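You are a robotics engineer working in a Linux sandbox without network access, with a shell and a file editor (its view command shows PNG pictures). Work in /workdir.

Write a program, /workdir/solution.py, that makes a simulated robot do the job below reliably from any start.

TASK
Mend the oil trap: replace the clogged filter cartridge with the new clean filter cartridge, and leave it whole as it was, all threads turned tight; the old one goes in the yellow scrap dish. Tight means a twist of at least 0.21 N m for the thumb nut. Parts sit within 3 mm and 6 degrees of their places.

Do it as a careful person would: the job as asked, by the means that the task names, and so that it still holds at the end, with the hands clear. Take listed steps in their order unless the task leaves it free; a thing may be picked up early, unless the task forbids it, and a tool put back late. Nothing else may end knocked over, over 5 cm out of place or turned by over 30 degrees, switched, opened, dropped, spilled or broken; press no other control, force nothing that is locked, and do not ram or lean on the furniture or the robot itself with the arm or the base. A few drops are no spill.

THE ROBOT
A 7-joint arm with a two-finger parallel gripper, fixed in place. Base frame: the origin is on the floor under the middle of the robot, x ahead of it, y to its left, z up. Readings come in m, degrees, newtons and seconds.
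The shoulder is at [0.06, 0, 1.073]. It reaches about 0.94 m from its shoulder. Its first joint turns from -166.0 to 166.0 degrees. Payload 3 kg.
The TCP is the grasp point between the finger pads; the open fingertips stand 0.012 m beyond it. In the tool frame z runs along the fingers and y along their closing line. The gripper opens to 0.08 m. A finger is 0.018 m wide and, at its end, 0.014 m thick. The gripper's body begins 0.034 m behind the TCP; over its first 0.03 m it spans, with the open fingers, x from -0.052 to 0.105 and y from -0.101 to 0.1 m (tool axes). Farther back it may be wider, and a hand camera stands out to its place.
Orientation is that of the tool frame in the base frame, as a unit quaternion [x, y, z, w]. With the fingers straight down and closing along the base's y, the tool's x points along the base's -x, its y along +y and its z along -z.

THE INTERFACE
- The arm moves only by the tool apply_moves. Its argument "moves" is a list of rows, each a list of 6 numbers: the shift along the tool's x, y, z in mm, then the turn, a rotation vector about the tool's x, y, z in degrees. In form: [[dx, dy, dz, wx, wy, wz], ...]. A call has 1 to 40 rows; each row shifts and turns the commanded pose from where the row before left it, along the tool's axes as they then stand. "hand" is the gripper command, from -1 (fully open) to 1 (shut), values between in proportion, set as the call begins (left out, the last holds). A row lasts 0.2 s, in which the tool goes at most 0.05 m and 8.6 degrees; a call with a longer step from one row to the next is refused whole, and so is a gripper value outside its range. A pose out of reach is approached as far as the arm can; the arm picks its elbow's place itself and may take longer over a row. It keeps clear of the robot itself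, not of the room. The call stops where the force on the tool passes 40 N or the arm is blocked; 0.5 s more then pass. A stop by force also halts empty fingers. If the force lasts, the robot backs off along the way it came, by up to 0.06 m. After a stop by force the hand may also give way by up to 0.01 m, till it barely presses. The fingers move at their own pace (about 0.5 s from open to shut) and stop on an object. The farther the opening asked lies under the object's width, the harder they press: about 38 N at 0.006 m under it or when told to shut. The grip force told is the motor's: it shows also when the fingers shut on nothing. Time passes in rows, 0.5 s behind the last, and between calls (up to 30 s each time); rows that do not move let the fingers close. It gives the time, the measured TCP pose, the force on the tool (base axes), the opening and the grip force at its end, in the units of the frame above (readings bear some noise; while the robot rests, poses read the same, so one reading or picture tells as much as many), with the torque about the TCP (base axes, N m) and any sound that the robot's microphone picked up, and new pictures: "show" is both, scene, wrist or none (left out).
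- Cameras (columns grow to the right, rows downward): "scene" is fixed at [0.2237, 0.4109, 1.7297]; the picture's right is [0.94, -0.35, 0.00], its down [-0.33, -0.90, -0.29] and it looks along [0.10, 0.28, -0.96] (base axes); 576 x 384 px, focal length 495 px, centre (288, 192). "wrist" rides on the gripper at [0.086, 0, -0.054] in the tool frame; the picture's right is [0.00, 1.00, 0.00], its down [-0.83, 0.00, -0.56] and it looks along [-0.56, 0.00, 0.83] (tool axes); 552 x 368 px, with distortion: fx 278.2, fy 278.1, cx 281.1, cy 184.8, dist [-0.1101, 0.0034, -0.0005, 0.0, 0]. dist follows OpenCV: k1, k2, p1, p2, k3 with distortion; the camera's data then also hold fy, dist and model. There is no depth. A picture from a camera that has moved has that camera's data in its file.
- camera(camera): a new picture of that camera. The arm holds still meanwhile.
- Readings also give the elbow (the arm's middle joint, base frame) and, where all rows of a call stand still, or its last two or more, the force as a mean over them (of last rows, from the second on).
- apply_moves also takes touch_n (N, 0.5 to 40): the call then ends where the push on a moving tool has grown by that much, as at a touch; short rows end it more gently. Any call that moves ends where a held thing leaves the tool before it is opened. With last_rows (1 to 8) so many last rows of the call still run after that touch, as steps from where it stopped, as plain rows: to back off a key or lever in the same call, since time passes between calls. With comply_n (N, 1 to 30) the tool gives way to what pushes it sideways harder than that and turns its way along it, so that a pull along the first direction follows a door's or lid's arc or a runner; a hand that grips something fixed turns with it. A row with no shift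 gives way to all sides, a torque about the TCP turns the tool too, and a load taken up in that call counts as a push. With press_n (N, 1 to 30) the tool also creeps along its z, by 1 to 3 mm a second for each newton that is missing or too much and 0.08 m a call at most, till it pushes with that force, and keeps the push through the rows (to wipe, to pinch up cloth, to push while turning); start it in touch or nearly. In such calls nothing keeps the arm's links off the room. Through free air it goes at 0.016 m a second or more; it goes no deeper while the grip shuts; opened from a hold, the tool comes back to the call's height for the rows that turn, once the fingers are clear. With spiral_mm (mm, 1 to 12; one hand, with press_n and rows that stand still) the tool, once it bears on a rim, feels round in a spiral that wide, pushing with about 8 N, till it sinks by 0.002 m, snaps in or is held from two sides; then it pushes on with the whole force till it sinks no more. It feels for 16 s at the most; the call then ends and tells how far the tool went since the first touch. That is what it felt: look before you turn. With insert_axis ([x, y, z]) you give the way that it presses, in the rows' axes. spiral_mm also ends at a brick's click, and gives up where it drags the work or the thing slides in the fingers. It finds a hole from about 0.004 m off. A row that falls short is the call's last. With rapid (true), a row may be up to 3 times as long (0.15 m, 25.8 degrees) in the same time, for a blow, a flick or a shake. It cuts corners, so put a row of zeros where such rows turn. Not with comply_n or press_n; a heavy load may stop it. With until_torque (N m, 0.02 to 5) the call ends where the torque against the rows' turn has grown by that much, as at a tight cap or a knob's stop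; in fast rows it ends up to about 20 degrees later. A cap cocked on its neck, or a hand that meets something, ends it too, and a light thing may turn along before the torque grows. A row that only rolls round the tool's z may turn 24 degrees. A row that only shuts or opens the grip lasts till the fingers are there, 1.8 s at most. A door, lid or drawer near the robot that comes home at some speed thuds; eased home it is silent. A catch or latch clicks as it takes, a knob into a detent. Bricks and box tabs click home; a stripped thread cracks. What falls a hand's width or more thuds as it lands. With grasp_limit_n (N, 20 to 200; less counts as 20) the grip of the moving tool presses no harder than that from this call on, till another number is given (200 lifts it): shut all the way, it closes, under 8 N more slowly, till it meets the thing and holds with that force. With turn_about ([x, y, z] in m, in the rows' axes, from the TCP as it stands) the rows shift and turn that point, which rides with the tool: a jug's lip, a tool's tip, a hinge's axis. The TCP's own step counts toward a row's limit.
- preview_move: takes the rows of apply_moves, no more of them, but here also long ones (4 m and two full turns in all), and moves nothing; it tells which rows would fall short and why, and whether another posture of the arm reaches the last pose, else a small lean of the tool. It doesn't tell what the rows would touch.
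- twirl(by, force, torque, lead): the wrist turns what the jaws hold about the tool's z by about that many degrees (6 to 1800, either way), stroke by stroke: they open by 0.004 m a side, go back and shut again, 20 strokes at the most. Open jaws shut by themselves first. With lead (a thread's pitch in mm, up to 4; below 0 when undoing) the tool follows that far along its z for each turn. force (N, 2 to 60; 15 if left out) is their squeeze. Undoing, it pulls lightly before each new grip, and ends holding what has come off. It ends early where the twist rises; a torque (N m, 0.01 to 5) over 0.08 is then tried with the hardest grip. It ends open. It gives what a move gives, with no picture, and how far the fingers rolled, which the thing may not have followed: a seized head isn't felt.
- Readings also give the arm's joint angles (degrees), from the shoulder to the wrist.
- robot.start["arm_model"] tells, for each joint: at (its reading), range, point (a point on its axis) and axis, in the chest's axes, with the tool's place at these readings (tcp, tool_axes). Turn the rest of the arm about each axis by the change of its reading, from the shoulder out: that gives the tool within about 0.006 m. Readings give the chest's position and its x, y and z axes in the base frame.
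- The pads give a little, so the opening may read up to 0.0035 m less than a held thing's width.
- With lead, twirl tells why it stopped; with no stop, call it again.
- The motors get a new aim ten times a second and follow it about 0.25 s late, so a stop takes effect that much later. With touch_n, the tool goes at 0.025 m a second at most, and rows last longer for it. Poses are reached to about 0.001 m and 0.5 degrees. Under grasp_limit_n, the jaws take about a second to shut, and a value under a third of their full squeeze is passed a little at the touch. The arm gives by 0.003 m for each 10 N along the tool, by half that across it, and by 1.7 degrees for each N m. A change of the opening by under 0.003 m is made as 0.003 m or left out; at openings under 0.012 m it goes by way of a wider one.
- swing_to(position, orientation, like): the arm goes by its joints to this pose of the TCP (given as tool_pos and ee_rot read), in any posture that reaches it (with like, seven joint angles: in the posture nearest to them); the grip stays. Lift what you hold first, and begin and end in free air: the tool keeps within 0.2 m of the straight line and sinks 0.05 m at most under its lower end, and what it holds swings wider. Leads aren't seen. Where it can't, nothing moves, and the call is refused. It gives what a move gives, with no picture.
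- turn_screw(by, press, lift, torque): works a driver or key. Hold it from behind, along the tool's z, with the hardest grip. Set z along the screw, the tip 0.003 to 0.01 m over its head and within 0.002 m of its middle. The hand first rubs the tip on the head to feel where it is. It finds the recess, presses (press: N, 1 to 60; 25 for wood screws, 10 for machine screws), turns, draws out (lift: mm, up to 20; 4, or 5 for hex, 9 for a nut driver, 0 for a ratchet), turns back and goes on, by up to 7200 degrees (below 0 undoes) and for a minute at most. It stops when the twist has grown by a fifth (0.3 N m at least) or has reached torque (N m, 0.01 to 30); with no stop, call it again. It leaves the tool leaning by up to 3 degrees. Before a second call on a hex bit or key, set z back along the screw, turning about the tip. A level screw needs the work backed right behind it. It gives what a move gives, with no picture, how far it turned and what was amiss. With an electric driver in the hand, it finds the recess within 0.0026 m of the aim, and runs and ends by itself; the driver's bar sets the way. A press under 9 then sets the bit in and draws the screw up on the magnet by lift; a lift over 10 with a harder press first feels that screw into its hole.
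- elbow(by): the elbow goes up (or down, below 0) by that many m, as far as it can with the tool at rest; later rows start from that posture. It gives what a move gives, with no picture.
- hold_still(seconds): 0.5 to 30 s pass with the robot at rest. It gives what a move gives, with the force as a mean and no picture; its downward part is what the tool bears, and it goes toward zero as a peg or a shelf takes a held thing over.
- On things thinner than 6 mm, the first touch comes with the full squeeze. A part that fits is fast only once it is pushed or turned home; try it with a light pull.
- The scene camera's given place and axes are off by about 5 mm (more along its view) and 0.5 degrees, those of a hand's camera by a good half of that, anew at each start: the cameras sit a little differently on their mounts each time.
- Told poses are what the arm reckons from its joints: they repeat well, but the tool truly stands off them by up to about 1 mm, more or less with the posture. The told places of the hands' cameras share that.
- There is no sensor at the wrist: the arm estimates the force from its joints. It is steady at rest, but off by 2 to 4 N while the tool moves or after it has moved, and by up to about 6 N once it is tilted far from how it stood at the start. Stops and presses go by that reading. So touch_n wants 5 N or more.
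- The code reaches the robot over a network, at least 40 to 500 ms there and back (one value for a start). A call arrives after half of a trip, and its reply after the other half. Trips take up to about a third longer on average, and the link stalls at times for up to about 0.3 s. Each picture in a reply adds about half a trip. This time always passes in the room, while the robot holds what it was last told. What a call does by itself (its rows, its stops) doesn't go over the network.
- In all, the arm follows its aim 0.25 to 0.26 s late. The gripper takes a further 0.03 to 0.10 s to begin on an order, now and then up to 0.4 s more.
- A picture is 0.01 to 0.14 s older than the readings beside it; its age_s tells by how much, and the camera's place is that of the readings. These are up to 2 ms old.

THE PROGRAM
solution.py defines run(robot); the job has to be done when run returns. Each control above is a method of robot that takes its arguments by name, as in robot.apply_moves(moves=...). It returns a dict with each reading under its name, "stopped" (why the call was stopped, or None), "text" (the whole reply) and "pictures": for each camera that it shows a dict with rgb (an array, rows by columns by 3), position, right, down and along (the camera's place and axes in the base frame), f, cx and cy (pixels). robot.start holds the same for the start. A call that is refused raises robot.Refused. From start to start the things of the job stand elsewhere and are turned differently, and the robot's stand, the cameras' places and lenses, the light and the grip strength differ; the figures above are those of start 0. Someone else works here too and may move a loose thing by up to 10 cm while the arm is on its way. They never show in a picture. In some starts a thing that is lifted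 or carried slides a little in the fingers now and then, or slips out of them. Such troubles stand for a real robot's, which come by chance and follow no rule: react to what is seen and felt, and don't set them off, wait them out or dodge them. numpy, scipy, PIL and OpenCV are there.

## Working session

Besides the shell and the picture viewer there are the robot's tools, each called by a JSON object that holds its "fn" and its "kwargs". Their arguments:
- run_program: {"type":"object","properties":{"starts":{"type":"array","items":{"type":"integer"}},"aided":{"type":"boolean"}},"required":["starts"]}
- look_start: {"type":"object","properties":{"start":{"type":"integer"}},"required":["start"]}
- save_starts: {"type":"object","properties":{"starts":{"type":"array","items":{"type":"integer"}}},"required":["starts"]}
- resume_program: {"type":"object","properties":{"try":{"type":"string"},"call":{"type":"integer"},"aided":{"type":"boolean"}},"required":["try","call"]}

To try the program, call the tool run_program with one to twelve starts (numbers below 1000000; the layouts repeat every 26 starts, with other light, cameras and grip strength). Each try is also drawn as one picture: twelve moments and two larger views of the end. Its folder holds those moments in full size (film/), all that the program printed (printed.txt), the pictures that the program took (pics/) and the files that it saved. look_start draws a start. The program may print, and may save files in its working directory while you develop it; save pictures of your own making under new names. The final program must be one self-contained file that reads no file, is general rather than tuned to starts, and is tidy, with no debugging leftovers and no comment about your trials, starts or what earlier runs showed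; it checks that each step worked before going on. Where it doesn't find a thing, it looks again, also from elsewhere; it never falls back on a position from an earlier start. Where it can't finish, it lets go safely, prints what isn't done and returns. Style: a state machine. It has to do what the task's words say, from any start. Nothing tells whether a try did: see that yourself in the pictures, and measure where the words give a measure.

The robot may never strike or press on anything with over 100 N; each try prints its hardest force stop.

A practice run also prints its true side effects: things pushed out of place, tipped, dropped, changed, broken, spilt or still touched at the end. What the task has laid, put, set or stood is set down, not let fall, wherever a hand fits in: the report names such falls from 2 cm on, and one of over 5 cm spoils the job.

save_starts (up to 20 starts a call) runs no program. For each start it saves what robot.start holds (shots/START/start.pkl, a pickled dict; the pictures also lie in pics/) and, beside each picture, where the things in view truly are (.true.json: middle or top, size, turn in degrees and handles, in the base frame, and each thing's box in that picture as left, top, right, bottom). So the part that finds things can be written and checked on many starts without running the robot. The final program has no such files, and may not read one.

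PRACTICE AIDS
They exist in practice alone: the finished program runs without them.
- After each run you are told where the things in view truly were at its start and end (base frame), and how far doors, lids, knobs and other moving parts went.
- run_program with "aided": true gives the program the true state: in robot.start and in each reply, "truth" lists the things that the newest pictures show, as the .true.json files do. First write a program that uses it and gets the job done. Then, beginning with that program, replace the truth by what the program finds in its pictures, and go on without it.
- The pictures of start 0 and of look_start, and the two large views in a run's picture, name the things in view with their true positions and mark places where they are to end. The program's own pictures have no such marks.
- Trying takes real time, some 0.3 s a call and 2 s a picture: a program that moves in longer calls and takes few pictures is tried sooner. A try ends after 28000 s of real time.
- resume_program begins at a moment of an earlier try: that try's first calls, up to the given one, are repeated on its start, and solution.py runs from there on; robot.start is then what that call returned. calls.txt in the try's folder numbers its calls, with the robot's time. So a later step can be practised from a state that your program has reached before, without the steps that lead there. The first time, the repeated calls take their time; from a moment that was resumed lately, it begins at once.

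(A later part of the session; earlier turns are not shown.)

```bash
cd /workdir && cat src/e_arm.py src/f_bench.py
```

```text
# ------------------------------------------------------------------- the arm

SHOULDER = np.array([0.06, 0.0, 1.073])
UPPER_ARM, FOREARM = 0.327, 0.393
DOWN = np.diag([-1.0, 1.0, -1.0])
STILL = [0.0] * 6
ROW_UNITS = np.array([1000, 1000, 1000, 1, 1, 1])
FULL_OPENING = 0.08
ROLL_RANGE = (-90, 180)  # headings that the last joint can hold, counted from the arm's own bearing
# Postures: the tool's place (outward and up from the shoulder), and the angles of shoulder, elbow and wrist.
PLAIN = (0.52, 0.0), (-8, 128, 60)
FOLDED = (0.096, 0.332), (-60, 110, 130)


class Trouble(Exception):
    """A step did not work out."""


def tool_axes(heading, pitch=0.0):
    """The tool pointing down with its camera looking along a heading; pitch raises the camera."""
    return turn("z", heading) @ DOWN @ turn("y", pitch)


def azimuth(point):
    return bearing(point - SHOULDER)


def radius(points):
    return length((points - SHOULDER)[..., :2])


def heading_of(tool):
    return bearing(tool[:3, 1]) - 90


def roll_of(tool):
    middle = np.mean(ROLL_RANGE)
    return middle + wrap(heading_of(tool) - azimuth(tool[:3, 3]) - middle)


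def span_to(tool):
    """The way from the shoulder to the wrist, along the tool's axis and across it."""
    shoulder = carry(inverse(tool), SHOULDER)
    return np.array([-shoulder[2] - 0.207, length(shoulder[:2]) - 0.088])


def overreach(tool):
    """How far a pose of the tool lies beyond the stretched arm."""
    return length(span_to(tool)) - 0.712


def backbend(tool):
    """Degrees by which the hand is bent outward from the forearm."""
    span = length(span_to(tool))
    return np.degrees(np.arccos(min(1, (FOREARM ** 2 + span ** 2 - UPPER_ARM ** 2) / (2 * FOREARM * span)))) \
        - bearing(span_to(tool))


def drawn_in(tool):
    """The pose itself, or the next one toward the robot that is in reach."""
    return frame(-max(0, overreach(tool)) * 1.1 * turn("z", azimuth(tool[:3, 3]))[:, 0]) @ tool


def in_reach(tool):
    return overreach(tool) <= 0 and backbend(tool) < 12 and ROLL_RANGE[0] <= roll_of(tool) <= ROLL_RANGE[1]


def row_between(pose, other):
    return (step_between(pose, other) * ROW_UNITS).tolist()


def rows_between(start, goal, step):
    """Rows along a straight line, turning the way round that the last joint allows."""
    begin, end = (azimuth(pose[:3, 3]) + roll_of(pose) for pose in (start, goal))
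    end = begin + wrap(end - begin) if close_by(start, goal, np.inf, 20) else end
    tilt = turn("z", -begin) @ start[:3, :3]
    swing = Rotation.from_matrix(tilt.T @ turn("z", -end) @ goal[:3, :3]).as_rotvec(degrees=True)
    shift = (goal - start)[:3, 3]
    count = int(max(length(shift) / step, (abs(end - begin) + length(swing)) / 8)) + 1
    poses = [frame(start[:3, 3] + share * shift, turn("z", begin + share * (end - begin)) @ tilt)
             @ nudge(np.r_[0, 0, 0, share * swing]) for share in np.arange(1, count) / count]
    poses = [start, *(map(drawn_in, poses) if step > 0.01 else poses), goal]
    return [row_between(*pair) for pair in zip(poses, poses[1:])]


class Arm:
    """The moves of the arm and the gripper; aim is the commanded pose and pose the measured one."""

    def __init__(self, robot):
        self.robot = robot
        self.note(robot.start)
        self.aim = self.pose
        self.cramped = False  # whether its posture has kept the arm from a pose

    def note(self, reading):
        self.reading = reading
        self.pose = frame(reading["tool_pos"], Rotation.from_quat(reading["ee_rot"]).as_matrix())
        self.width = reading["width"]
        last_joint = reading["joint angles"][-1]
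        self.roll = wrap(roll_of(self.pose) + last_joint) - last_joint

    def send(self, rows, **options):
        """Runs the rows; tells whether none of them was stopped."""
        for first in range(0, len(rows), 40):
            self.note(self.robot.apply_moves(moves=rows[first:first + 40], **options))
            self.cramped |= "out of reach" in self.reading["text"]
            if self.reading["stopped"] or "press_n" in options:
                self.aim = self.pose
                return not self.reading["stopped"]
        for row in rows:
            self.aim = self.aim @ nudge(row / ROW_UNITS)
        return True

    def rows_through(self, poses, step):
        """Rows from the aim through the poses, with a pause at each corner."""
        rows = []
        for start, goal in zip([self.aim, *poses], poses):
            rows += [STILL] * 2 * bool(rows) + rows_between(start, goal, step)
        return rows

    def trim(self):
        """The arm follows its aim with some play; in free air, half of the difference is taken for drift."""
        self.aim = blend(self.aim, self.pose, 0.5)

    def go(self, *poses, step=0.035):
        """Goes through free air."""
        free = self.send(self.rows_through(poses, step))
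        if free and not close_by(self.pose, poses[-1], 0.0015, 1):
            self.aim = self.pose
            free = self.send(self.rows_through(poses[-1:], 0.01))
        if not free or not close_by(self.pose, poses[-1], 0.004, 3):
            self.aim = self.pose
            raise Trouble(f"the arm did not get where it was sent ({self.reading['stopped'] or 'out of reach'})")
        self.cramped = False
        self.trim()

    def swing(self, way, posture):
        """Goes by the joints into a posture that points along a bearing; tells whether there was a way."""
        (out, up), (shoulder, elbow, wrist) = posture
        roll = np.clip(roll_of(self.pose), 0, 90)
        axes = Rotation.from_matrix(turn("z", way + roll - heading_of(self.pose)) @ self.pose[:3, :3])
        try:
            self.note(self.robot.swing_to(position=(SHOULDER + turn("z", way) @ (out, 0, up)).tolist(),
                                          orientation=axes.as_quat().tolist(),
                                          like=[way, shoulder, 0, elbow, 0, wrist, -roll]))
        except self.robot.Refused:
            return False
        self.aim = self.pose
        return True

    def straighten(self, toward):
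        """Swings the arm from a high pose into its plain posture, pointing toward a place. Where the camera's
        mast bars the way, the arm folds up over its shoulder to get past it."""
        self.cramped = False
        if not self.swing(azimuth(toward), PLAIN) \
                and any(self.swing(azimuth(self.pose[:3, 3]) + aside, FOLDED) for aside in (0, 25, -25)):
            self.swing(azimuth(toward), PLAIN)

    def feel(self, goal, force=7, slow=0.0):
        """Goes until something is touched, the last stretch slowly; tells whether it was."""
        for _ in range(3):
            shift = (self.aim - goal)[:3, 3]
            near = frame(shift * min(1.0, slow / max(length(shift), 1e-9))) @ goal
            if not self.send(rows_between(self.aim, near, 0.005) + rows_between(near, goal, 0.002), touch_n=force):
                return True
            if close_by(self.pose, goal, 0.006):
                self.trim()
                return False
            self.aim = self.pose
        return True

    def fingers(self, opening, squeeze=200, then=()):
        """Sets the opening, waits for the fingers, and then runs the rows."""
        return self.send([STILL, *then], hand=max(-1, 1 - 2 * opening / FULL_OPENING), grasp_limit_n=squeeze)

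    def rolling(self, degrees, rise=0.0):
        """Rows that turn the tool about its own axis, anticlockwise from above, and raise it."""
        count = int(abs(degrees) / 24.001) + 1
        return [[0.0, 0.0, float(-rise * 1000 / count), 0.0, 0.0, float(-degrees / count)]] * count


# ----------------------------------------------------------------- the bench

HAND_ROOM = 0.005  # the least room that a planned pose leaves round the hand
MAT_MARGIN = 0.075  # the mat under the board shows round it by this much at most
LYING = turn("y", 90)
STAND_UP_PITCH = -28.0
ROLLS = np.arange(ROLL_RANGE[0] + 5, ROLL_RANGE[1], 10)  # that are tried where the hand is free to turn


def thinned(places):
    """The first places, and ever fewer of the later ones."""
    return places[np.unique(np.geomspace(1, len(places) + 1, 150).astype(int))[:-1] - 1]


def nearest_first(places, here):
    turned = np.abs(wrap(bearing(places[:, :3, 0].T) - bearing(here[:3, 0])))
    return places[np.argsort(length((places - here)[:, :3, 3]) + 0.0007 * turned)]


class Thing:
    """A thing of the job. It rests on the bench, sits on the trap or is in the hand."""

    def __init__(self, name, shape, width=0.0, grip_height=0.0, seat=None, squeeze=200):
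        self.name, self.shape, self.width, self.grip_height = name, shape, width, grip_height
        self.seat, self.squeeze = None if seat is None else frame(seat), squeeze
        self.holder, self.local = None, None
        self.fallen = False
        self.outlined = not shape.glass  # whether its edges tell where the trap is while it sits there
        self.opening = min(FULL_OPENING, width + (0.019 if shape.glass else 0.014))

    @property
    def pose(self):
        """None as long as the thing has not been seen."""
        if self.holder is None:
            return self.local
        return None if self.holder.pose is None else self.holder.pose @ self.local

    @property
    def middle(self):
        return carry(self.pose, self.shape.middle)

    @property
    def lying(self):
        return lean(self.pose) > 45

    def put(self, pose, holder=None):
        self.holder, self.local = holder, pose if holder is None else inverse(holder.pose) @ pose

    @contextmanager
    def supposed_at(self, place):
        actual = self.holder, self.local
        self.put(place)
        yield
        self.holder, self.local = actual

    def is_part_of(self, thing):
        return thing is self or thing is self.holder


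class Bench:
    """What is known of the things, and the choice of grips and places that this allows."""

    def __init__(self):
        self.board = Thing("board", BOARD)
        self.dish = Thing("scrap dish", DISH)
        self.trap = Thing("oil trap", BASE, 0.026, BAR_SEAT + 0.0135)
        self.clean = Thing("clean cartridge", CLEAN, 0.038, 0.041, UP * RECESS_FLOOR, 25)
        self.clogged = Thing("clogged cartridge", CLOGGED, 0.038, 0.041, UP * RECESS_FLOOR, 25)
        self.bowl = Thing("bowl", BOWL, 0.058, 0.049, UP * RECESS_FLOOR, 25)
        self.bar = Thing("clamp bar", BAR, 0.026, 0.0135, UP * BAR_SEAT)
        self.nuts = [Thing(name, NUT, 0.028, 0.0145, (side * STUD_SPACING, 0, NUT_SEAT))
                     for name, side in (("first thumb nut", -1), ("second thumb nut", 1))]
        for part in (self.clogged, self.bowl, self.bar, *self.nuts):
            part.holder, part.local = self.trap, part.seat
        self.things = [self.dish, self.trap, self.clean, self.clogged, self.bowl, self.bar, *self.nuts]
        self.mat_views = []
        self.blocked = []  # shapes and poses at which setting a thing down has failed

    def others(self, thing):
        """The shapes and poses of all known things but this one and its parts."""
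        return [(other.shape, other.pose) for other in self.things
                if not other.is_part_of(thing) and other.pose is not None]

    def whole(self, thing):
        """A thing's shape with the parts that sit on it."""
        shape = thing.shape
        for part in self.things:
            if part.holder is thing:
                shape = shape.with_part(part.shape, part.local, part.outlined)
        return shape

    def obstacles(self, thing):
        """What a thing and the hand at it keep clear of, with the clogged cartridge's future place."""
        to_come = self.dish_places()[:1] if self.clogged.holder is self.trap and thing is not self.clogged else []
        return self.others(thing) + [(FIXTURES, self.board.pose)] + [(CLOGGED, place) for place in to_come]

    def inside(self, thing, points):
        """How far inside a thing's footprint the points lie."""
        return -thing.shape.solids[0].beside(carry(inverse(thing.pose), points))

    def floor(self, points, thing=None):
        """The height of what a thing would stand on at these points."""
        height = BOARD_TOP - BOARD_THICKNESS * (self.inside(self.board, points) < -0.008)
        if thing not in (None, self.dish, self.trap):
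            ledges = [(self.trap, BLOCK_TOP), (self.bar, BAR.height)] * thing.fallen
            for support, top in [(self.dish, DISH_FLOOR), *ledges]:
                if support.pose is not None and support is not thing:
                    height = np.where(self.inside(support, points) > 0, support.pose[2, 3] + top, height)
        return height

    def on_mat(self, points):
        """Whether a picture has shown the bare mat at these points."""
        return np.max([view.sample(view.project(points), view.painted(mint)) for view in self.mat_views], 0) > 0.5

    def room(self, thing, tool, opening=None):
        """The room round the open hand at a thing, counted up to 2 cm."""
        hand = hand_shape(opening or thing.opening)
        skin = carry(tool, hand.skin)
        behind_tips = skin[hand.skin[:, 2] < -0.03]
        gaps = [gap(hand, tool, shape, pose) for shape, pose in [*self.obstacles(thing), (BOARD, self.board.pose)]
                if carry(pose, shape.skin)[:, 2].max() > skin[:, 2].min()
                and length((pose - tool)[:2, 3]) < shape.span + 0.16]
        return min(0.02, (behind_tips[:, 2] - self.floor(behind_tips)).min(), *gaps)

    def roomiest(self, thing, tools, roll=45, opening=None):
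        """Those poses of the tool that are in reach and leave room, the best first."""
        rated = [(self.room(thing, tool, opening), tool) for tool in tools if in_reach(tool)]
        rated.sort(key=lambda pair: abs(roll_of(pair[1]) - roll) * 2e-5 - pair[0])
        return [tool for room, tool in rated if room >= HAND_ROOM]

    def grip(self, thing, heading, pitch):
        """The tool's pose for gripping a thing; a lying one is taken nearer its top end."""
        if thing.lying:
            return frame(carry(thing.pose, thing.shape.middle + 0.008 * UP), tool_axes(heading, pitch))
        height = max(thing.grip_height, 0.0135 + 0.009 * abs(np.sin(np.radians(pitch))))
        return frame(thing.pose[:3, 3] + height * UP, tool_axes(heading, pitch))

    def grip_like(self, thing, tool):
        """The grip nearest to this pose of the tool."""
        heading = heading_of(tool)
        if thing.lying or not thing.shape.round:
            heading += wrap(bearing(thing.pose[:3, 2 if thing.lying else 0]) - heading, 180)
        return self.grip(thing, heading, np.degrees(np.arcsin(tool[2, 0])))

    def grips(self, thing, steepest=40):
        """The grips that a thing allows where it is, the most upright first."""
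        if thing.lying or not thing.shape.round:
            headings = bearing(thing.pose[:3, 2 if thing.lying else 0]) + np.array([0, 180])
        else:
            headings = azimuth(thing.middle) + ROLLS
        for pitch in range(0, min(steepest, 10 if thing is self.trap else 40) + 1, 10):
            yield from self.roomiest(thing, [self.grip(thing, heading, way)
                                             for heading in headings for way in {pitch, -pitch}])

    def touches(self, thing):
        """The poses at which one fingertip of the wide open hand lies on a thing, the most upright first."""
        offsets = [0] if thing.shape.round else [0, 0.03, -0.03, 0.055, -0.055]
        for pitch, offset in product((0, 20, -20, 40, -40, 55), offsets):
            top = carry(thing.pose, (offset, 0, thing.shape.height))
            tips = [(-0.009 * np.sign(pitch), side * (FULL_OPENING / 2 + 0.007), FINGERTIP) for side in (-1, 1)]
            tools = [frame(top, tool_axes(heading, pitch)) @ inverse(frame(tip))
                     for heading in azimuth(top) + ROLLS for tip in tips]
            yield from self.roomiest(thing, tools, opening=FULL_OPENING)[:12]

    def standing_grips(self, thing):
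        """The grip, if there is one, from which a quarter turn of the hand stands a lying thing up."""
        return self.roomiest(thing, [self.grip(thing, bearing(-thing.pose[:3, 2]), STAND_UP_PITCH)])

    def handy(self, thing):
        """Whether a thing stands where the upright hand can take it."""
        return not thing.lying and next(self.grips(thing, 0), None) is not None

    def holds(self, thing, held, goal, roll=45):
        """The tool's poses that bring a thing, held so, to a goal; the best first."""
        spins = [0]
        if thing.shape.round and lean(goal) < 45:
            spins = roll - roll_of(goal @ inverse(held)) + np.arange(0, 360, 10)
        return self.roomiest(thing, [goal @ frame(axes=axes) @ inverse(held) for axes in yawed(spins)], roll)

    def hold_like(self, thing, goal, tool):
        """The hold nearest to this pose of the tool that brings a held thing to a goal."""
        if thing.shape.round and lean(goal) < 45:
            goal = goal @ upright(0, 0, 0, heading_of(tool) - heading_of(goal @ inverse(thing.local)))
        return goal @ inverse(thing.local)

    def places(self, thing, lying=False, taken=()):
        """Free, level places for a thing on the board or the mat, the roomiest first."""
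        shape = thing.shape
        points = grid(self.board.pose[:3, 3], 0.36, 0.01)
        points[:, 2] = self.floor(points)
        points = points[(radius(points) > 0.4) & (radius(points) < 0.78)]
        turns = [0] if shape.round and not lying else range(0, 360, 15)
        places = posed(points, yawed(turns, LYING if lying else np.eye(3)))
        if lying:
            places = frame(UP * shape.span) @ places @ frame(-shape.middle)
        outline = carry_all(places, shape.skin[::len(shape.skin) // 24])
        depth = self.inside(self.board, outline)
        surroundings = outline + 0.012 * (outline - outline.mean(1, keepdims=True)) / shape.span
        surroundings[..., 2] = BOARD_TOP - BOARD_THICKNESS
        on_mat = (depth.max(1) < -0.01) & (depth.min(1) > -MAT_MARGIN) & self.on_mat(surroundings).all(1)
        room = np.where(on_mat, 0.025, np.minimum(0.05, 3 * depth.min(1)))
        places, outline, room = places[room > 0.02], outline[room > 0.02], room[room > 0.02]
        for other, pose in [*self.obstacles(thing), *self.blocked, *taken]:
            points = carry(inverse(pose), outline)
            for solid in other.solids:
                room = np.minimum(room, (solid.distance if lean(pose) > 45 else solid.beside)(points).min(1))
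        far = np.maximum(radius(places[:, :3, 3]) - 0.7, 0)
        order = np.argsort(0.01 * length((places - self.trap.pose)[:, :2, 3]) + 0.3 * far - room)
        return places[order[room[order] > 0.012]]

    def parking(self, thing, lying=False):
        """Places for a held thing that leave room for the parts still to come off, and for the clean cartridge."""
        taken = []
        for part in (self.bar, self.bowl):
            if part.holder is self.trap:
                taken += [(part.shape, place) for place in self.places(part, taken=taken)[:1]]
        waiting = self.clean.holder is None and self.clean.pose is not None and self.handy(self.clean)
        for places in (self.places(thing, lying, taken), self.places(thing, lying)):
            for place in thinned(places):
                tools = self.holds(thing, thing.local, place, roll_of(thing.holder.pose))
                if tools and self.room(thing, tools[0]) > 2 * HAND_ROOM:
                    with thing.supposed_at(place):
                        usable = (not lying or self.standing_grips(thing)) and (not waiting or self.handy(self.clean))
                    if usable:
                        yield place

    def dish_places(self):
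        """Places for a cartridge on the dish's floor, from its middle toward the robot."""
        inward = -turn("z", azimuth(self.dish.middle))[:, 0]
        feet = self.dish.pose[:3, 3] + DISH_FLOOR * UP + np.outer([0, 0.01, 0.02, 0.03], inward)
        return [frame(foot) for foot in feet if self.inside(self.dish, foot) > 0.032]

    def stud_reach(self, pose):
        return radius(carry(pose, [nut.seat[:3, 3] for nut in self.nuts])).max()

    def way_is_free(self, thing, place, fixed=()):
        """Whether a thing can go straight to a place without coming closer to the other things or the fixed ones."""
        path = [blend(thing.pose, place, share) for share in np.linspace(0, 1, 7)]
        for other in [*self.others(thing), *fixed]:
            gaps = [gap(thing.shape, pose, *other) for pose in path]
            if gaps[-1] < 0.003 or min(gaps) < min(0.008, gaps[0], gaps[-1]) - 0.001:
                return False
        return True

    def can_slide(self, thing, place):
        """Whether a thing can slide straight to a place, staying on the board or on the mat."""
        depth, fixed = self.inside(self.board, carry(place, thing.shape.skin)).min(), [(FIXTURES, self.board.pose)]
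        if place[2, 3] > BOARD_TOP - BOARD_THICKNESS / 2:
            return depth > 0 and self.way_is_free(thing, place, fixed)
        return depth > -MAT_MARGIN and self.way_is_free(thing, place, [*fixed, (BOARD, self.board.pose)])

    def trap_place(self):
        """The nearest place for the trap at which both nuts are well in reach."""
        here, footprint = self.trap.pose, BASE.solids[0].rim(0, 0.02)[0]
        for place in nearest_first(posed(grid(here[:3, 3], 0.16, 0.01), yawed(range(-24, 25, 8), here[:3, :3])), here):
            if self.stud_reach(place) < 0.78 and self.inside(self.board, carry(place, footprint)).min() > 0.003 \
                    and all(gap(BASE, place, *obstacle) > 0.02 for obstacle in self.obstacles(self.trap)) \
                    and self.way_is_free(self.trap, place):
                return place
        raise Trouble("there is no free place for the trap within reach")

    def way_out(self, thing):
        """A touch on a thing's top, and the nearest place where it is easily gripped to which that can draw it."""
        here, touches = thing.pose, [*islice(self.touches(thing), 40)]
        for place in nearest_first(posed(grid(here[:3, 3], 0.15, 0.012), [here[:3, :3]]), here):
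            if touches and self.can_slide(thing, place):
                with thing.supposed_at(place):
                    grip = next(self.grips(thing, 0), None)
                if grip is not None and self.room(thing, grip) > 2 * HAND_ROOM:
                    shifts = [frame((place - here)[:3, 3] * share) for share in np.linspace(1, 0.1, 7)]
                    for touch in touches:
                        if all(self.roomiest(thing, [shift @ touch], opening=FULL_OPENING) for shift in shifts):
                            return touch, place
        raise Trouble(f"the hand cannot get at the {thing.name}")
```

```bash
cd /workdir && cat src/g_eyes.py
```

```text
# ------------------------------------------------------------------ the eyes

SURROUNDINGS = Solid(0, 0, (0.39, 0.21), at=(0, -0.025))  # where things are looked for, in the board's frame
SEARCH_STEP = 2.5  # px between the poses that a search tries
WIDE_STEP = 0.004  # the least distance between them in a wide search
BOARD_BRIGHTNESS = (80, 120)  # grey levels of the board for which the paints are made
SURE, FOUND = 0.85, 0.6  # shares of a shape's crisp support: no need to look further; enough to go by


class Eyes:
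    """Finds the things in the cameras' pictures and notes their poses."""

    def __init__(self, robot, arm, bench):
        self.robot, self.arm, self.bench = robot, arm, bench
        self.corrections = {"scene": np.eye(4), "wrist": np.eye(4)}  # of the cameras' told places
        self.gains = {"scene": 1.0, "wrist": 1.0}
        self.depth_doubt = 0.006  # of the hand's camera, until it is calibrated

    def view(self, camera="wrist"):
        view = View(self.robot.camera(camera=camera)["pictures"][camera])
        view.pose = view.pose @ self.corrections[camera]
        view.gain = self.gains[camera] = self.gain_for(view) or self.gains[camera]
        return view

    def gain_for(self, view):
        """The gain that gives the board its usual brightness; None where too little of it shows."""
        if self.bench.board.pose is None:
            return None
        pixels = view.project(carry(self.bench.board.pose, BOARD.spots))
        if view.covers(pixels).sum() < 16:
            return None
        light = np.percentile(view.sample(pixels[None, view.covers(pixels)])[..., 1], 40) + 1
        return float(np.clip(light, *BOARD_BRIGHTNESS) / light)

    def blockers(self, view, thing):
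        """What may stand between a camera and a thing: the other things, and the hand or its fingers."""
        rides = close_by(view.pose, self.arm.pose, 0.15, np.inf)
        hand = Shape(finger_solids(self.arm.width)) if rides else hand_shape(FULL_OPENING)
        return [(hand, self.arm.pose), *self.bench.others(thing)]

    def best(self, view, thing, poses, spread, axes=np.eye(3), wary=False):
        """Support, as a share of a crisp one, and pose of the best fit that begins at one of the poses."""
        fits, shape = [(0.0, None)], self.bench.whole(thing)
        for pose in poses:
            yaws = not shape.round or lean(pose) > 45
            support, pose = settle(view, shape, pose, np.multiply(spread, (1, 1, 1, 1, 1, yaws)), axes,
                                   self.blockers(view, thing))
            if wary and thing.shape in (CLEAN, CLOGGED):
                support *= view.stands_out(shape, inverse(view.pose) @ pose[None])[0] ** 2
            fits.append((support, pose))
        support, pose = max(fits, key=lambda pair: pair[0])
        return support / shape.crisp, pose

    def match_board(self, view):
        ray = view.pose[:3, 2]
        centre = view.pose[:3, 3] + ray * (BOARD_TOP - view.pose[2, 3]) / ray[2]
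        rough = likeliest(view, BOARD, posed(grid(centre, 0.6, 0.02), yawed(range(0, 180, 6))), 5, 0.07, False)
        poses = [pose for near in rough for pose in likeliest(
            view, BOARD, posed(grid(near[:3, 3], 0.04, 0.004), yawed(range(-10, 11), near[:3, :3])), 1)]
        return self.best(view, self.bench.board, poses, (0.01, 0.01, 0, 0, 0, 3))

    def find_board(self, view):
        fits = []
        for gain in (1.0, 0.6, 1.6):
            view.gain = gain
            fits.append(self.match_board(view))
        support, pose = max(fits, key=lambda pair: pair[0])
        if support < FOUND:
            return False
        self.bench.board.put(pose if pose[:3, 1] @ (pose[:3, 3] - SHOULDER) > 0 else pose @ upright(0, 0, 0, 180))
        view.gain = self.gain_for(view) or 1.0
        self.bench.mat_views.append(view)
        return True

    def stances(self, view, thing, centre, step, swing):
        """For each way in which a thing can rest: its attitudes, and how high its middle then is."""
        shape = thing.shape
        if not shape.round:
            turns = np.arange(-swing, swing, np.degrees(step / shape.span))
            return [(yawed(turns, np.eye(3) if thing.pose is None else turn("z", bearing(thing.pose[:3, 0]))),
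                     shape.middle[2])]
        stances = [([np.eye(3)], shape.middle[2])]
        if shape in (CLEAN, CLOGGED):
            turns = bearing(view.pose[:3, 3] - centre) + np.arange(-90, 90, np.degrees(step / shape.middle[2]))
            stances.append((yawed(turns, LYING), shape.span))
        return stances

    def search(self, view, thing, centre, reach, swing=90):
        """Support and pose of the best match for a thing at rest within reach of a point."""
        bench, shape, wide = self.bench, self.bench.whole(thing), reach > 0.05
        fine = SEARCH_STEP * length(view.pose[:3, 3] - centre) / view.focal[0]
        step = max(fine, WIDE_STEP * wide)
        points = grid(centre, reach, step)
        points[:, 2] = bench.floor(points, thing)
        points = points[SURROUNDINGS.beside(carry(inverse(bench.board.pose), points)) < 0]
        others = [other for other in bench.things if other.pose is not None and other is not bench.dish
                  and other.holder is not self.arm and not other.is_part_of(thing)]
        for other in others * (thing is not bench.trap):
            middles, eye = (carry(inverse(other.pose), point) for point in (points + shape.middle, view.pose[:3, 3]))
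            points = points[(other.shape.distance(middles) > 0.005) & ~(other.shape.hides(middles, eye) & wide)]
        doubt = self.depth_doubt * (fine < 0.003)
        points = np.vstack([points + UP * height for height in np.unique(np.arange(-2, 3) * doubt * (not wide))])
        coarse = view.shrunk(fine / step)
        poses = [pose for attitudes, height in self.stances(view, thing, centre, step, swing)
                 for pose in likeliest(coarse, shape, posed(points + UP * height, attitudes) @ frame(-shape.middle),
                                       *((12, shape.span / 4) if wide else (4,)))
                 if all(gap(shape, pose, other.shape, other.pose) > -0.004 for other in others)]
        return self.best(view, thing, poses, (0.005, 0.005, doubt, 0, 0, 5), wary=wide)

    def spot(self, view, thing, centre=None, reach=0.13, least=FOUND):
        """Looks for a thing where it was and, unless it is plainly there, round about; gives the support, or 0."""
        fits = [(0.0, None)]
        if thing.pose is not None:
            starts = [frame(shift) @ thing.pose for shift in grid(0, 0.003 * thing.shape.glass, 0.002)]
            fits.append(self.best(view, thing, starts, (0.003, 0.003, self.depth_doubt, 0, 0, 2)))
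            if fits[-1][0] < SURE or self.depth_doubt:
                fits.append(self.search(view, thing, thing.middle, 0.02, 8))
        if max(support for support, _ in fits) < (FOUND if thing.shape.glass else SURE):
            fits.append(self.search(view, thing, thing.middle if centre is None else centre, reach))
        support, pose = max(fits, key=lambda pair: pair[0])
        if support < least:
            return 0.0
        thing.put(self.same_way(thing, pose))
        return support

    def same_way(self, thing, pose):
        """Of a lying cartridge's two like ends, the top is the one it was, or the one it fell outward with."""
        if lean(pose) < 45:
            return pose
        known = thing.pose is not None and thing.lying
        top = thing.pose[:3, 2] if known else pose[:3, 3] - self.bench.board.pose[:3, 3]
        return pose if pose[:3, 2] @ top > 0 else pose @ frame(2 * thing.shape.middle, turn("x", 180))

    def see_held(self, view, thing):
        """Notes how a thing sits in the fingers, where it may have slid or swung."""
        tool, spread = self.arm.pose, (0.0015, 0.0005, 0.0015, 0.3, 1.0, 0.3)
        if thing.shape.glass:
            return True
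        support, pose = self.best(view, thing, [thing.pose], spread, tool[:3, :3])
        shifts = np.array(list(product(np.arange(-0.012, 0.0121, 0.001), [0], np.arange(-0.006, 0.018, 0.001))))
        slid = tool @ posed(shifts, [turn("y", angle) for angle in range(-40, 41, 2)]) @ thing.local
        slid_support, slid_pose = self.best(view, thing, likeliest(view, thing.shape, slid, 3), spread, tool[:3, :3])
        if slid_support > support + 0.08:
            support, pose = slid_support, slid_pose
        if support >= FOUND:
            thing.put(pose, self.arm)
        return support >= FOUND

    def see_seated(self, view, part):
        """Whether a part shows where it is thought to sit on the trap."""
        support, pose = self.best(view, part, [part.pose], (0.001, 0.001, 0.001, 0, 0, 1))
        return support >= FOUND and close_by(pose, part.pose, 0.003)

    def see_fallen_in(self, view, part):
        """Whether a fallen part shows on its seat or caught a little above it; notes where."""
        trap = self.bench.trap
        seat = trap.pose @ part.seat
        starts = [raised(seat, height) for height in np.arange(0, 0.02, 0.0035)]
        support, pose = self.best(view, part, starts, (0.002, 0.002, 0.002, 0, 0, 1))
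        if support < FOUND or length((pose - seat)[:2, 3]) > 0.006:
            return False
        part.put(pose, trap)
        return True

    def gauge(self, looks, nut):
        """Where a nut is on its stud, from views on different sides of it; None if it does not show."""
        def placed(view):
            return lambda x: inverse(view.pose) @ frame(x) @ nut.pose

        sightings = [Sighting(view, NUT, placed(view), [(shape, inverse(view.pose) @ pose) for shape, pose in blockers])
                     for view, blockers in looks]
        fits = []
        for start in 0.0025 * np.vstack([np.zeros(3), np.eye(3), -np.eye(3)]):
            shift = fit(sightings, [0.003] * 3, (6, 4, 2, 2), start)
            fits.append((np.mean([sighting.support(shift) for sighting in sightings]), shift))
        support, shift = max(fits, key=lambda pair: pair[0])
        return frame(shift) @ nut.pose if support >= FOUND * NUT.crisp else None

    def calibrate(self, looks):
        """Finds how the hand's camera really sits, from views of the trap and where each of them puts it."""
        trap = self.bench.trap
        slopes = np.vstack([np.hstack([-view.pose[:3, :3], np.eye(3)[:, :2]]) for view, _ in looks])
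        rough = np.linalg.lstsq(slopes, np.concatenate([pose[:3, 3] - UP * BOARD_TOP for _, pose in looks]), None)[0]
        start = upright(*rough[3:], BOARD_TOP, bearing(trap.pose[:3, 0]))

        def block(x):
            return start @ upright(x[6], x[7], 0, x[8])

        def placed(view):
            return lambda x: inverse(view.pose @ nudge(x[:6])) @ block(x)

        sightings = [Sighting(view, self.bench.whole(trap), placed(view)) for view, _ in looks]
        x = fit(sightings, [0.005] * 3 + [0.3] * 3 + [0.003, 0.003, 2], (8, 6, 4, 3, 2, 2), np.r_[rough[:3], [0] * 6])
        if min(sighting.support(x) for sighting in sightings) < FOUND * BASE.crisp:
            return False
        self.corrections["wrist"] = self.corrections["wrist"] @ nudge(x[:6])
        self.depth_doubt = 0.0
        trap.put(block(x))
        for view, _ in looks:
            view.pose = view.pose @ nudge(x[:6])
            self.bench.mat_views.append(view)
        return True

    def align_scene(self, shift):
        """Moves the scene camera, and what it has found, by its error."""
        view = self.bench.mat_views[0]
        self.corrections["scene"] = self.corrections["scene"] @ frame(view.pose[:3, :3].T @ shift)
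        view.pose = frame(shift) @ view.pose
        for thing in (self.bench.board, self.bench.dish, self.bench.clean):
            if thing.pose is not None:
                thing.put(frame(shift) @ thing.pose)
```

```bash
cd /workdir && cat src/h_hand.py
```

```text
# -------------------------------------------------------------- the handling

CLEAR_HEIGHT = BOARD_TOP + 0.14  # what travels above this passes over everything on the board
LOOKOUT_HEIGHT = BOARD_TOP + 0.27
GUARD_FORCE, TOUCH_FORCE, RUBBING_FORCE, DRAGGING_FORCE = 11, 7, 10, 7
SPIRAL_RADIUS = 0.004
WIDTH_TOLERANCE, REST_TOLERANCE, HOME_TOLERANCE = 0.005, 0.005, 0.0025


class Handling:
    """Picks things up, sets them down and seats them; it looks before each of these and checks after it."""

    def __init__(self, robot):
        self.arm, self.bench = Arm(robot), Bench()
        self.eyes = Eyes(robot, self.arm, self.bench)

    @property
    def held(self):
        return next((thing for thing in self.bench.things if thing.holder is self.arm), None)

    def grasps(self, thing):
        return abs(self.arm.width - thing.width) < WIDTH_TOLERANCE

    def check_hold(self):
        if self.held and not self.grasps(self.held):
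            raise Trouble(f"the {self.held.name} has slipped out of the fingers")

    def hover(self, tool, height=CLEAR_HEIGHT):
        """The pose, raised where needed so that the hand and what it holds are above a height."""
        lowest = underside(hand_shape(FULL_OPENING), tool)
        if self.held:
            lowest = min(lowest, underside(self.held.shape, tool @ self.held.local))
        return raised(tool, max(0.0, height - lowest))

    def travel(self, goal):
        """Goes straight up until all is clear, and then to a pose that is just as clear."""
        clear = self.hover(self.arm.aim)
        self.arm.go(*[clear] * (not close_by(clear, self.arm.aim)), goal)
        self.check_hold()

    def withdraw(self, height=CLEAR_HEIGHT):
        """Goes straight up with care, from wherever the hand has come to be."""
        self.arm.aim = self.arm.pose
        self.arm.feel(self.hover(self.arm.aim, height), 2 * GUARD_FORCE)

    def straighten(self):
        """Brings the arm into its plain posture, well above the things."""
        self.withdraw(LOOKOUT_HEIGHT)
        if close_by(self.hover(self.arm.pose, LOOKOUT_HEIGHT), self.arm.pose, 0.03):
            self.arm.straighten((self.arm if self.bench.board.pose is None else self.bench.board).pose[:3, 3])

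    def descend(self, goal):
        """Moves over a pose, and comes straight down to it with care."""
        self.arm.go(raised(goal, self.arm.aim[2, 3] - goal[2, 3]))
        touched = self.arm.feel(goal, GUARD_FORCE)
        self.check_hold()
        if touched:
            raise Trouble("something is in the way of the hand")

    def lookout(self, point, roll):
        """A high pose of the tool from which the hand's camera sees all round a point."""
        axes = tool_axes(azimuth(point) + roll)
        return drawn_in(self.hover(frame(point + 0.09 * axes[:, 0], axes), LOOKOUT_HEIGHT))

    def seek(self, thing):
        """Looks for a thing from above, first where it was and then all over the board and round it."""
        tiles = carry(self.bench.board.pose, [(x, y, 0) for x in (0, 0.25, -0.25) for y in (-0.11, 0.08)])
        views = [(point, 0) for point in tiles]
        if thing.pose is not None:
            views = [(thing.middle, roll) for roll in (0, 110, -80)] + views
        best = FOUND
        for point, roll in views:
            self.travel(self.lookout(point, roll))
            best = self.eyes.spot(self.eyes.view(), thing, point, 0.15, best) or best
            if best >= SURE:
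                break
        if best == FOUND:
            raise Trouble(f"the {thing.name} is not to be found")

    def reach_round(self, thing, grips):
        """Brings the open fingers round a thing, with the first of the grips; follows it if it has been moved."""
        sighted = thing.holder or thing
        self.arm.fingers(thing.opening)
        for _ in range(4):
            grip = next(iter(grips()), None)
            if grip is None:
                raise Trouble(f"the hand cannot get at the {thing.name}")
            self.travel(drawn_in(self.hover(grip)))
            if not self.eyes.spot(self.eyes.view(), sighted):
                self.seek(sighted)
            elif close_by(self.bench.grip_like(thing, grip), grip):
                grip = self.bench.grip_like(thing, grip)
                self.descend(grip)
                if thing.holder is None and thing is not self.bench.trap and not thing.shape.glass:
                    self.eyes.spot(self.eyes.view(), thing, least=SURE)
                if close_by(self.bench.grip_like(thing, grip), grip, 0.005):
                    return
        raise Trouble(f"the {thing.name} does not stay where it is seen")

    def clasp(self, thing):
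        """Shuts the fingers on a thing, which that brings between their middles."""
        self.arm.fingers(0, thing.squeeze)
        if not self.grasps(thing):
            self.arm.fingers(thing.opening)
            raise Trouble(f"the fingers have missed the {thing.name}")
        thing.put(thing.pose, self.arm)
        thing.local[1, 3] -= carry(thing.local, thing.shape.middle)[1]
        thing.fallen = False

    def pick(self, thing, grips=None):
        """Takes a thing up, unless it is in the hand already; a part is drawn off the trap with care."""
        if self.held is thing:
            return
        mounted = thing.holder is self.bench.trap
        self.reach_round(thing, grips or (lambda: self.bench.grips(thing)))
        self.clasp(thing)
        if mounted and self.arm.feel(raised(self.arm.aim, 0.03), GUARD_FORCE + 2):
            raise Trouble(f"the {thing.name} does not come off")

    def line_up(self, thing, goals, target=None):
        """Carries a held thing over the first of the goals that it can be brought to, and sees it and the target
        in one picture. Gives the goal and the tool's pose for it."""
        for _ in range(4):
            ways = ((goal, tool) for goal in goals()
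                    for tool in self.bench.holds(thing, thing.local, goal, roll_of(self.arm.pose))[:1])
            goal, tool = next(ways, (None, None))
            if goal is None:
                raise Trouble(f"the {thing.name} cannot be brought to its place as it is held")
            self.travel(drawn_in(self.hover(tool)))
            goal = self.aim_anew(thing, goal, target)
            if goal is None:
                self.seek(target)
            elif close_by(self.bench.hold_like(thing, goal, tool), tool):
                return goal, self.bench.hold_like(thing, goal, tool)
        raise Trouble(f"the {thing.name} cannot be lined up with its place")

    def aim_anew(self, thing, goal, target):
        """Sees how a thing is held, and gives the goal as the target now stands; None if that does not show."""
        view = self.eyes.view()
        self.eyes.see_held(view, thing)
        if target is None:
            return goal
        local = inverse(target.pose) @ goal
        return target.pose @ local if self.eyes.spot(view, target) else None

    def lower(self, thing, goal, tool):
        """Lowers a held thing until it touches, or clearly below the goal; gives how far above the goal it is."""
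        self.arm.go(raised(tool, self.arm.aim[2, 3] - tool[2, 3]))
        self.arm.feel(raised(tool, -0.009), TOUCH_FORCE, slow=0.017)
        self.check_hold()
        return (thing.pose - goal)[2, 3]

    def let_go(self, thing, pose, holder=None):
        """Opens the fingers, rises, and sees that the thing has stayed behind."""
        in_hand = thing.local
        self.arm.fingers(thing.opening)
        thing.put(pose, holder)
        self.travel(self.hover(self.arm.aim))
        view = self.eyes.view()
        if holder is None and self.eyes.spot(view, thing) \
                or holder and self.eyes.spot(view, holder) and self.eyes.see_seated(view, thing):
            return
        self.arm.fingers(0, thing.squeeze)
        if self.grasps(thing):
            thing.holder, thing.local = self.arm, in_hand
            raise Trouble(f"the {thing.name} has stuck to a finger")
        self.arm.fingers(thing.opening)
        self.seek(holder or thing)

    def set_down(self, thing, goals, target=None):
        """Sets a held thing down at a goal; glass may touch early, having slid in the fingers unseen."""
        goal, tool = self.line_up(thing, goals, target)
        if not -REST_TOLERANCE < self.lower(thing, goal, tool) < REST_TOLERANCE + 0.015 * thing.shape.glass:
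            self.bench.blocked.append((thing.shape, goal))
            raise Trouble(f"the {thing.name} does not come to rest at its place")
        self.let_go(thing, goal)

    def park(self, thing, lying=False):
        self.set_down(thing, lambda: self.bench.parking(thing, lying))

    def carry_trap(self, place):
        """Carries the whole trap by its bar straight to a place, just above the board."""
        arm, trap = self.arm, self.bench.trap
        self.pick(trap, lambda: (grip for grip in self.bench.grips(trap)
                                 if in_reach(place @ inverse(trap.pose) @ grip)))
        tool = place @ inverse(trap.pose) @ arm.pose
        arm.send(arm.rows_through([raised(arm.aim, 0.013), raised(tool, 0.013)], 0.008))
        self.check_hold()
        arm.send(rows_between(arm.aim, raised(arm.aim, -0.013), 0.002))
        self.let_go(trap, upright(*trap.pose[:2, 3], place[2, 3], bearing(trap.pose[:3, 0])))

    def drag(self, thing):
        """Draws a thing that the fingers cannot get round into the open, pressing on it with one of their tips."""
        arm, start = self.arm, thing.pose
        touch, place = self.bench.way_out(thing)
        arm.fingers(FULL_OPENING)
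        self.travel(drawn_in(self.hover(touch)))
        if self.eyes.spot(self.eyes.view(), thing) and close_by(thing.pose, start, 0.004, np.inf):
            touch = frame((thing.pose - start)[:3, 3]) @ touch
            self.descend(raised(touch, 0.008))
            if arm.feel(raised(touch, -0.005), TOUCH_FORCE, slow=0.013):
                arm.send(rows_between(arm.aim, frame((place - start)[:3, 3]) @ arm.aim, 0.004),
                         press_n=DRAGGING_FORCE, insert_axis=(-touch[2, :3]).tolist())
                thing.put(place)
            self.withdraw()
        if not self.eyes.spot(self.eyes.view(), thing):
            self.seek(thing)

    def shift(self, thing):
        """Moves a thing to a better place; a lying one is stood up there if the grip allows it."""
        bench = self.bench
        if thing.holder is None and not thing.lying and next(bench.grips(thing), None) is None:
            return self.drag(thing)
        self.pick(thing, lambda: thing.lying and bench.standing_grips(thing) or bench.grips(thing))
        self.park(thing, lying=thing.shape.round and next(bench.parking(thing), None) is None)

    def fetch(self, thing, goals):
        """Takes a thing with a grip that can bring it to one of the goals, if need be by way of free places."""
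        def serves(held):
            return any(self.bench.holds(thing, held, goal) for goal in goals())

        def grips():
            return (grip for grip in self.bench.grips(thing) if serves(inverse(grip) @ thing.pose))

        for _ in range(3):
            if serves(thing.local) if self.held is thing else next(grips(), None) is not None:
                break
            self.shift(thing)
        self.pick(thing, grips)

    def trace(self, thing):
        """Finds a thing that has slipped out of the fingers: back on the trap, or lying about."""
        trap, last = self.bench.trap, thing.pose
        thing.put(upright(*thing.middle[:2], BOARD_TOP, bearing(last[:3, 0])))
        thing.fallen = thing is not trap
        self.arm.fingers(thing.opening)
        self.travel(self.hover(self.arm.aim))
        if thing.seat is not None and length((trap.pose @ thing.seat - last)[:2, 3]) < 0.03:
            view = self.eyes.view()
            if self.eyes.spot(view, trap) and self.eyes.see_fallen_in(view, thing):
                return
        self.seek(thing)

    def put_down_here(self, thing):
        """Lowers what the hand holds until something bears it, and lets go of it there."""
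        depth = underside(thing.shape, thing.pose) - BOARD_TOP + 0.02
        if not self.arm.feel(raised(self.arm.aim, -depth), TOUCH_FORCE, slow=0.03):
            raise Trouble(f"nothing bears the {thing.name}")
        thing.put(thing.pose)
        self.arm.fingers(thing.opening)

    def rub_home(self, part, goal):
        """Presses a part that has met a rim, and rubs it round in a widening spiral; tells whether it sank home."""
        start, angles = self.arm.aim, np.arange(0, 1441, 36)
        path = [frame(SPIRAL_RADIUS * angle / angles[-1] * turn("z", angle)[:, 0]) @ start for angle in angles]
        rows = [row_between(*pair) for pair in zip(path, path[1:])]
        for first in range(0, len(rows), 4):
            self.arm.send(rows[first:first + 4], press_n=RUBBING_FORCE, insert_axis=(-start[2, :3]).tolist())
            self.check_hold()
            if (part.pose - goal)[2, 3] < HOME_TOLERANCE:
                self.arm.send([STILL] * 2, press_n=RUBBING_FORCE / 2, insert_axis=(-start[2, :3]).tolist())
                return True
        return False

    def seat(self, part, entry, rest=0.0, push=0):
        """Puts a part on the trap. Above its seat, it first meets the trap at entry and comes to lie at rest."""
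        trap = self.bench.trap

        def goals():
            return [raised(trap.pose @ part.seat, rest)]

        if part.holder is trap and not part.fallen:
            return
        self.fetch(part, goals)
        goal, tool = self.line_up(part, goals, trap)
        self.descend(raised(tool, entry - rest + 0.01))
        goal = self.aim_anew(part, goal, trap)
        if goal is None or not close_by(self.bench.hold_like(part, goal, tool), tool):
            raise Trouble(f"the {part.name} is no longer over its seat")
        height = self.lower(part, goal, self.bench.hold_like(part, goal, tool))
        if height < -REST_TOLERANCE or height > HOME_TOLERANCE and not self.rub_home(part, goal):
            self.withdraw()
            self.park(part)
            raise Trouble(f"the {part.name} has not gone home, and is to be gripped afresh")
        if push:
            self.arm.feel(raised(self.arm.aim, -0.012), push - TOUCH_FORCE, slow=0.012)
        self.let_go(part, goal, trap)
```

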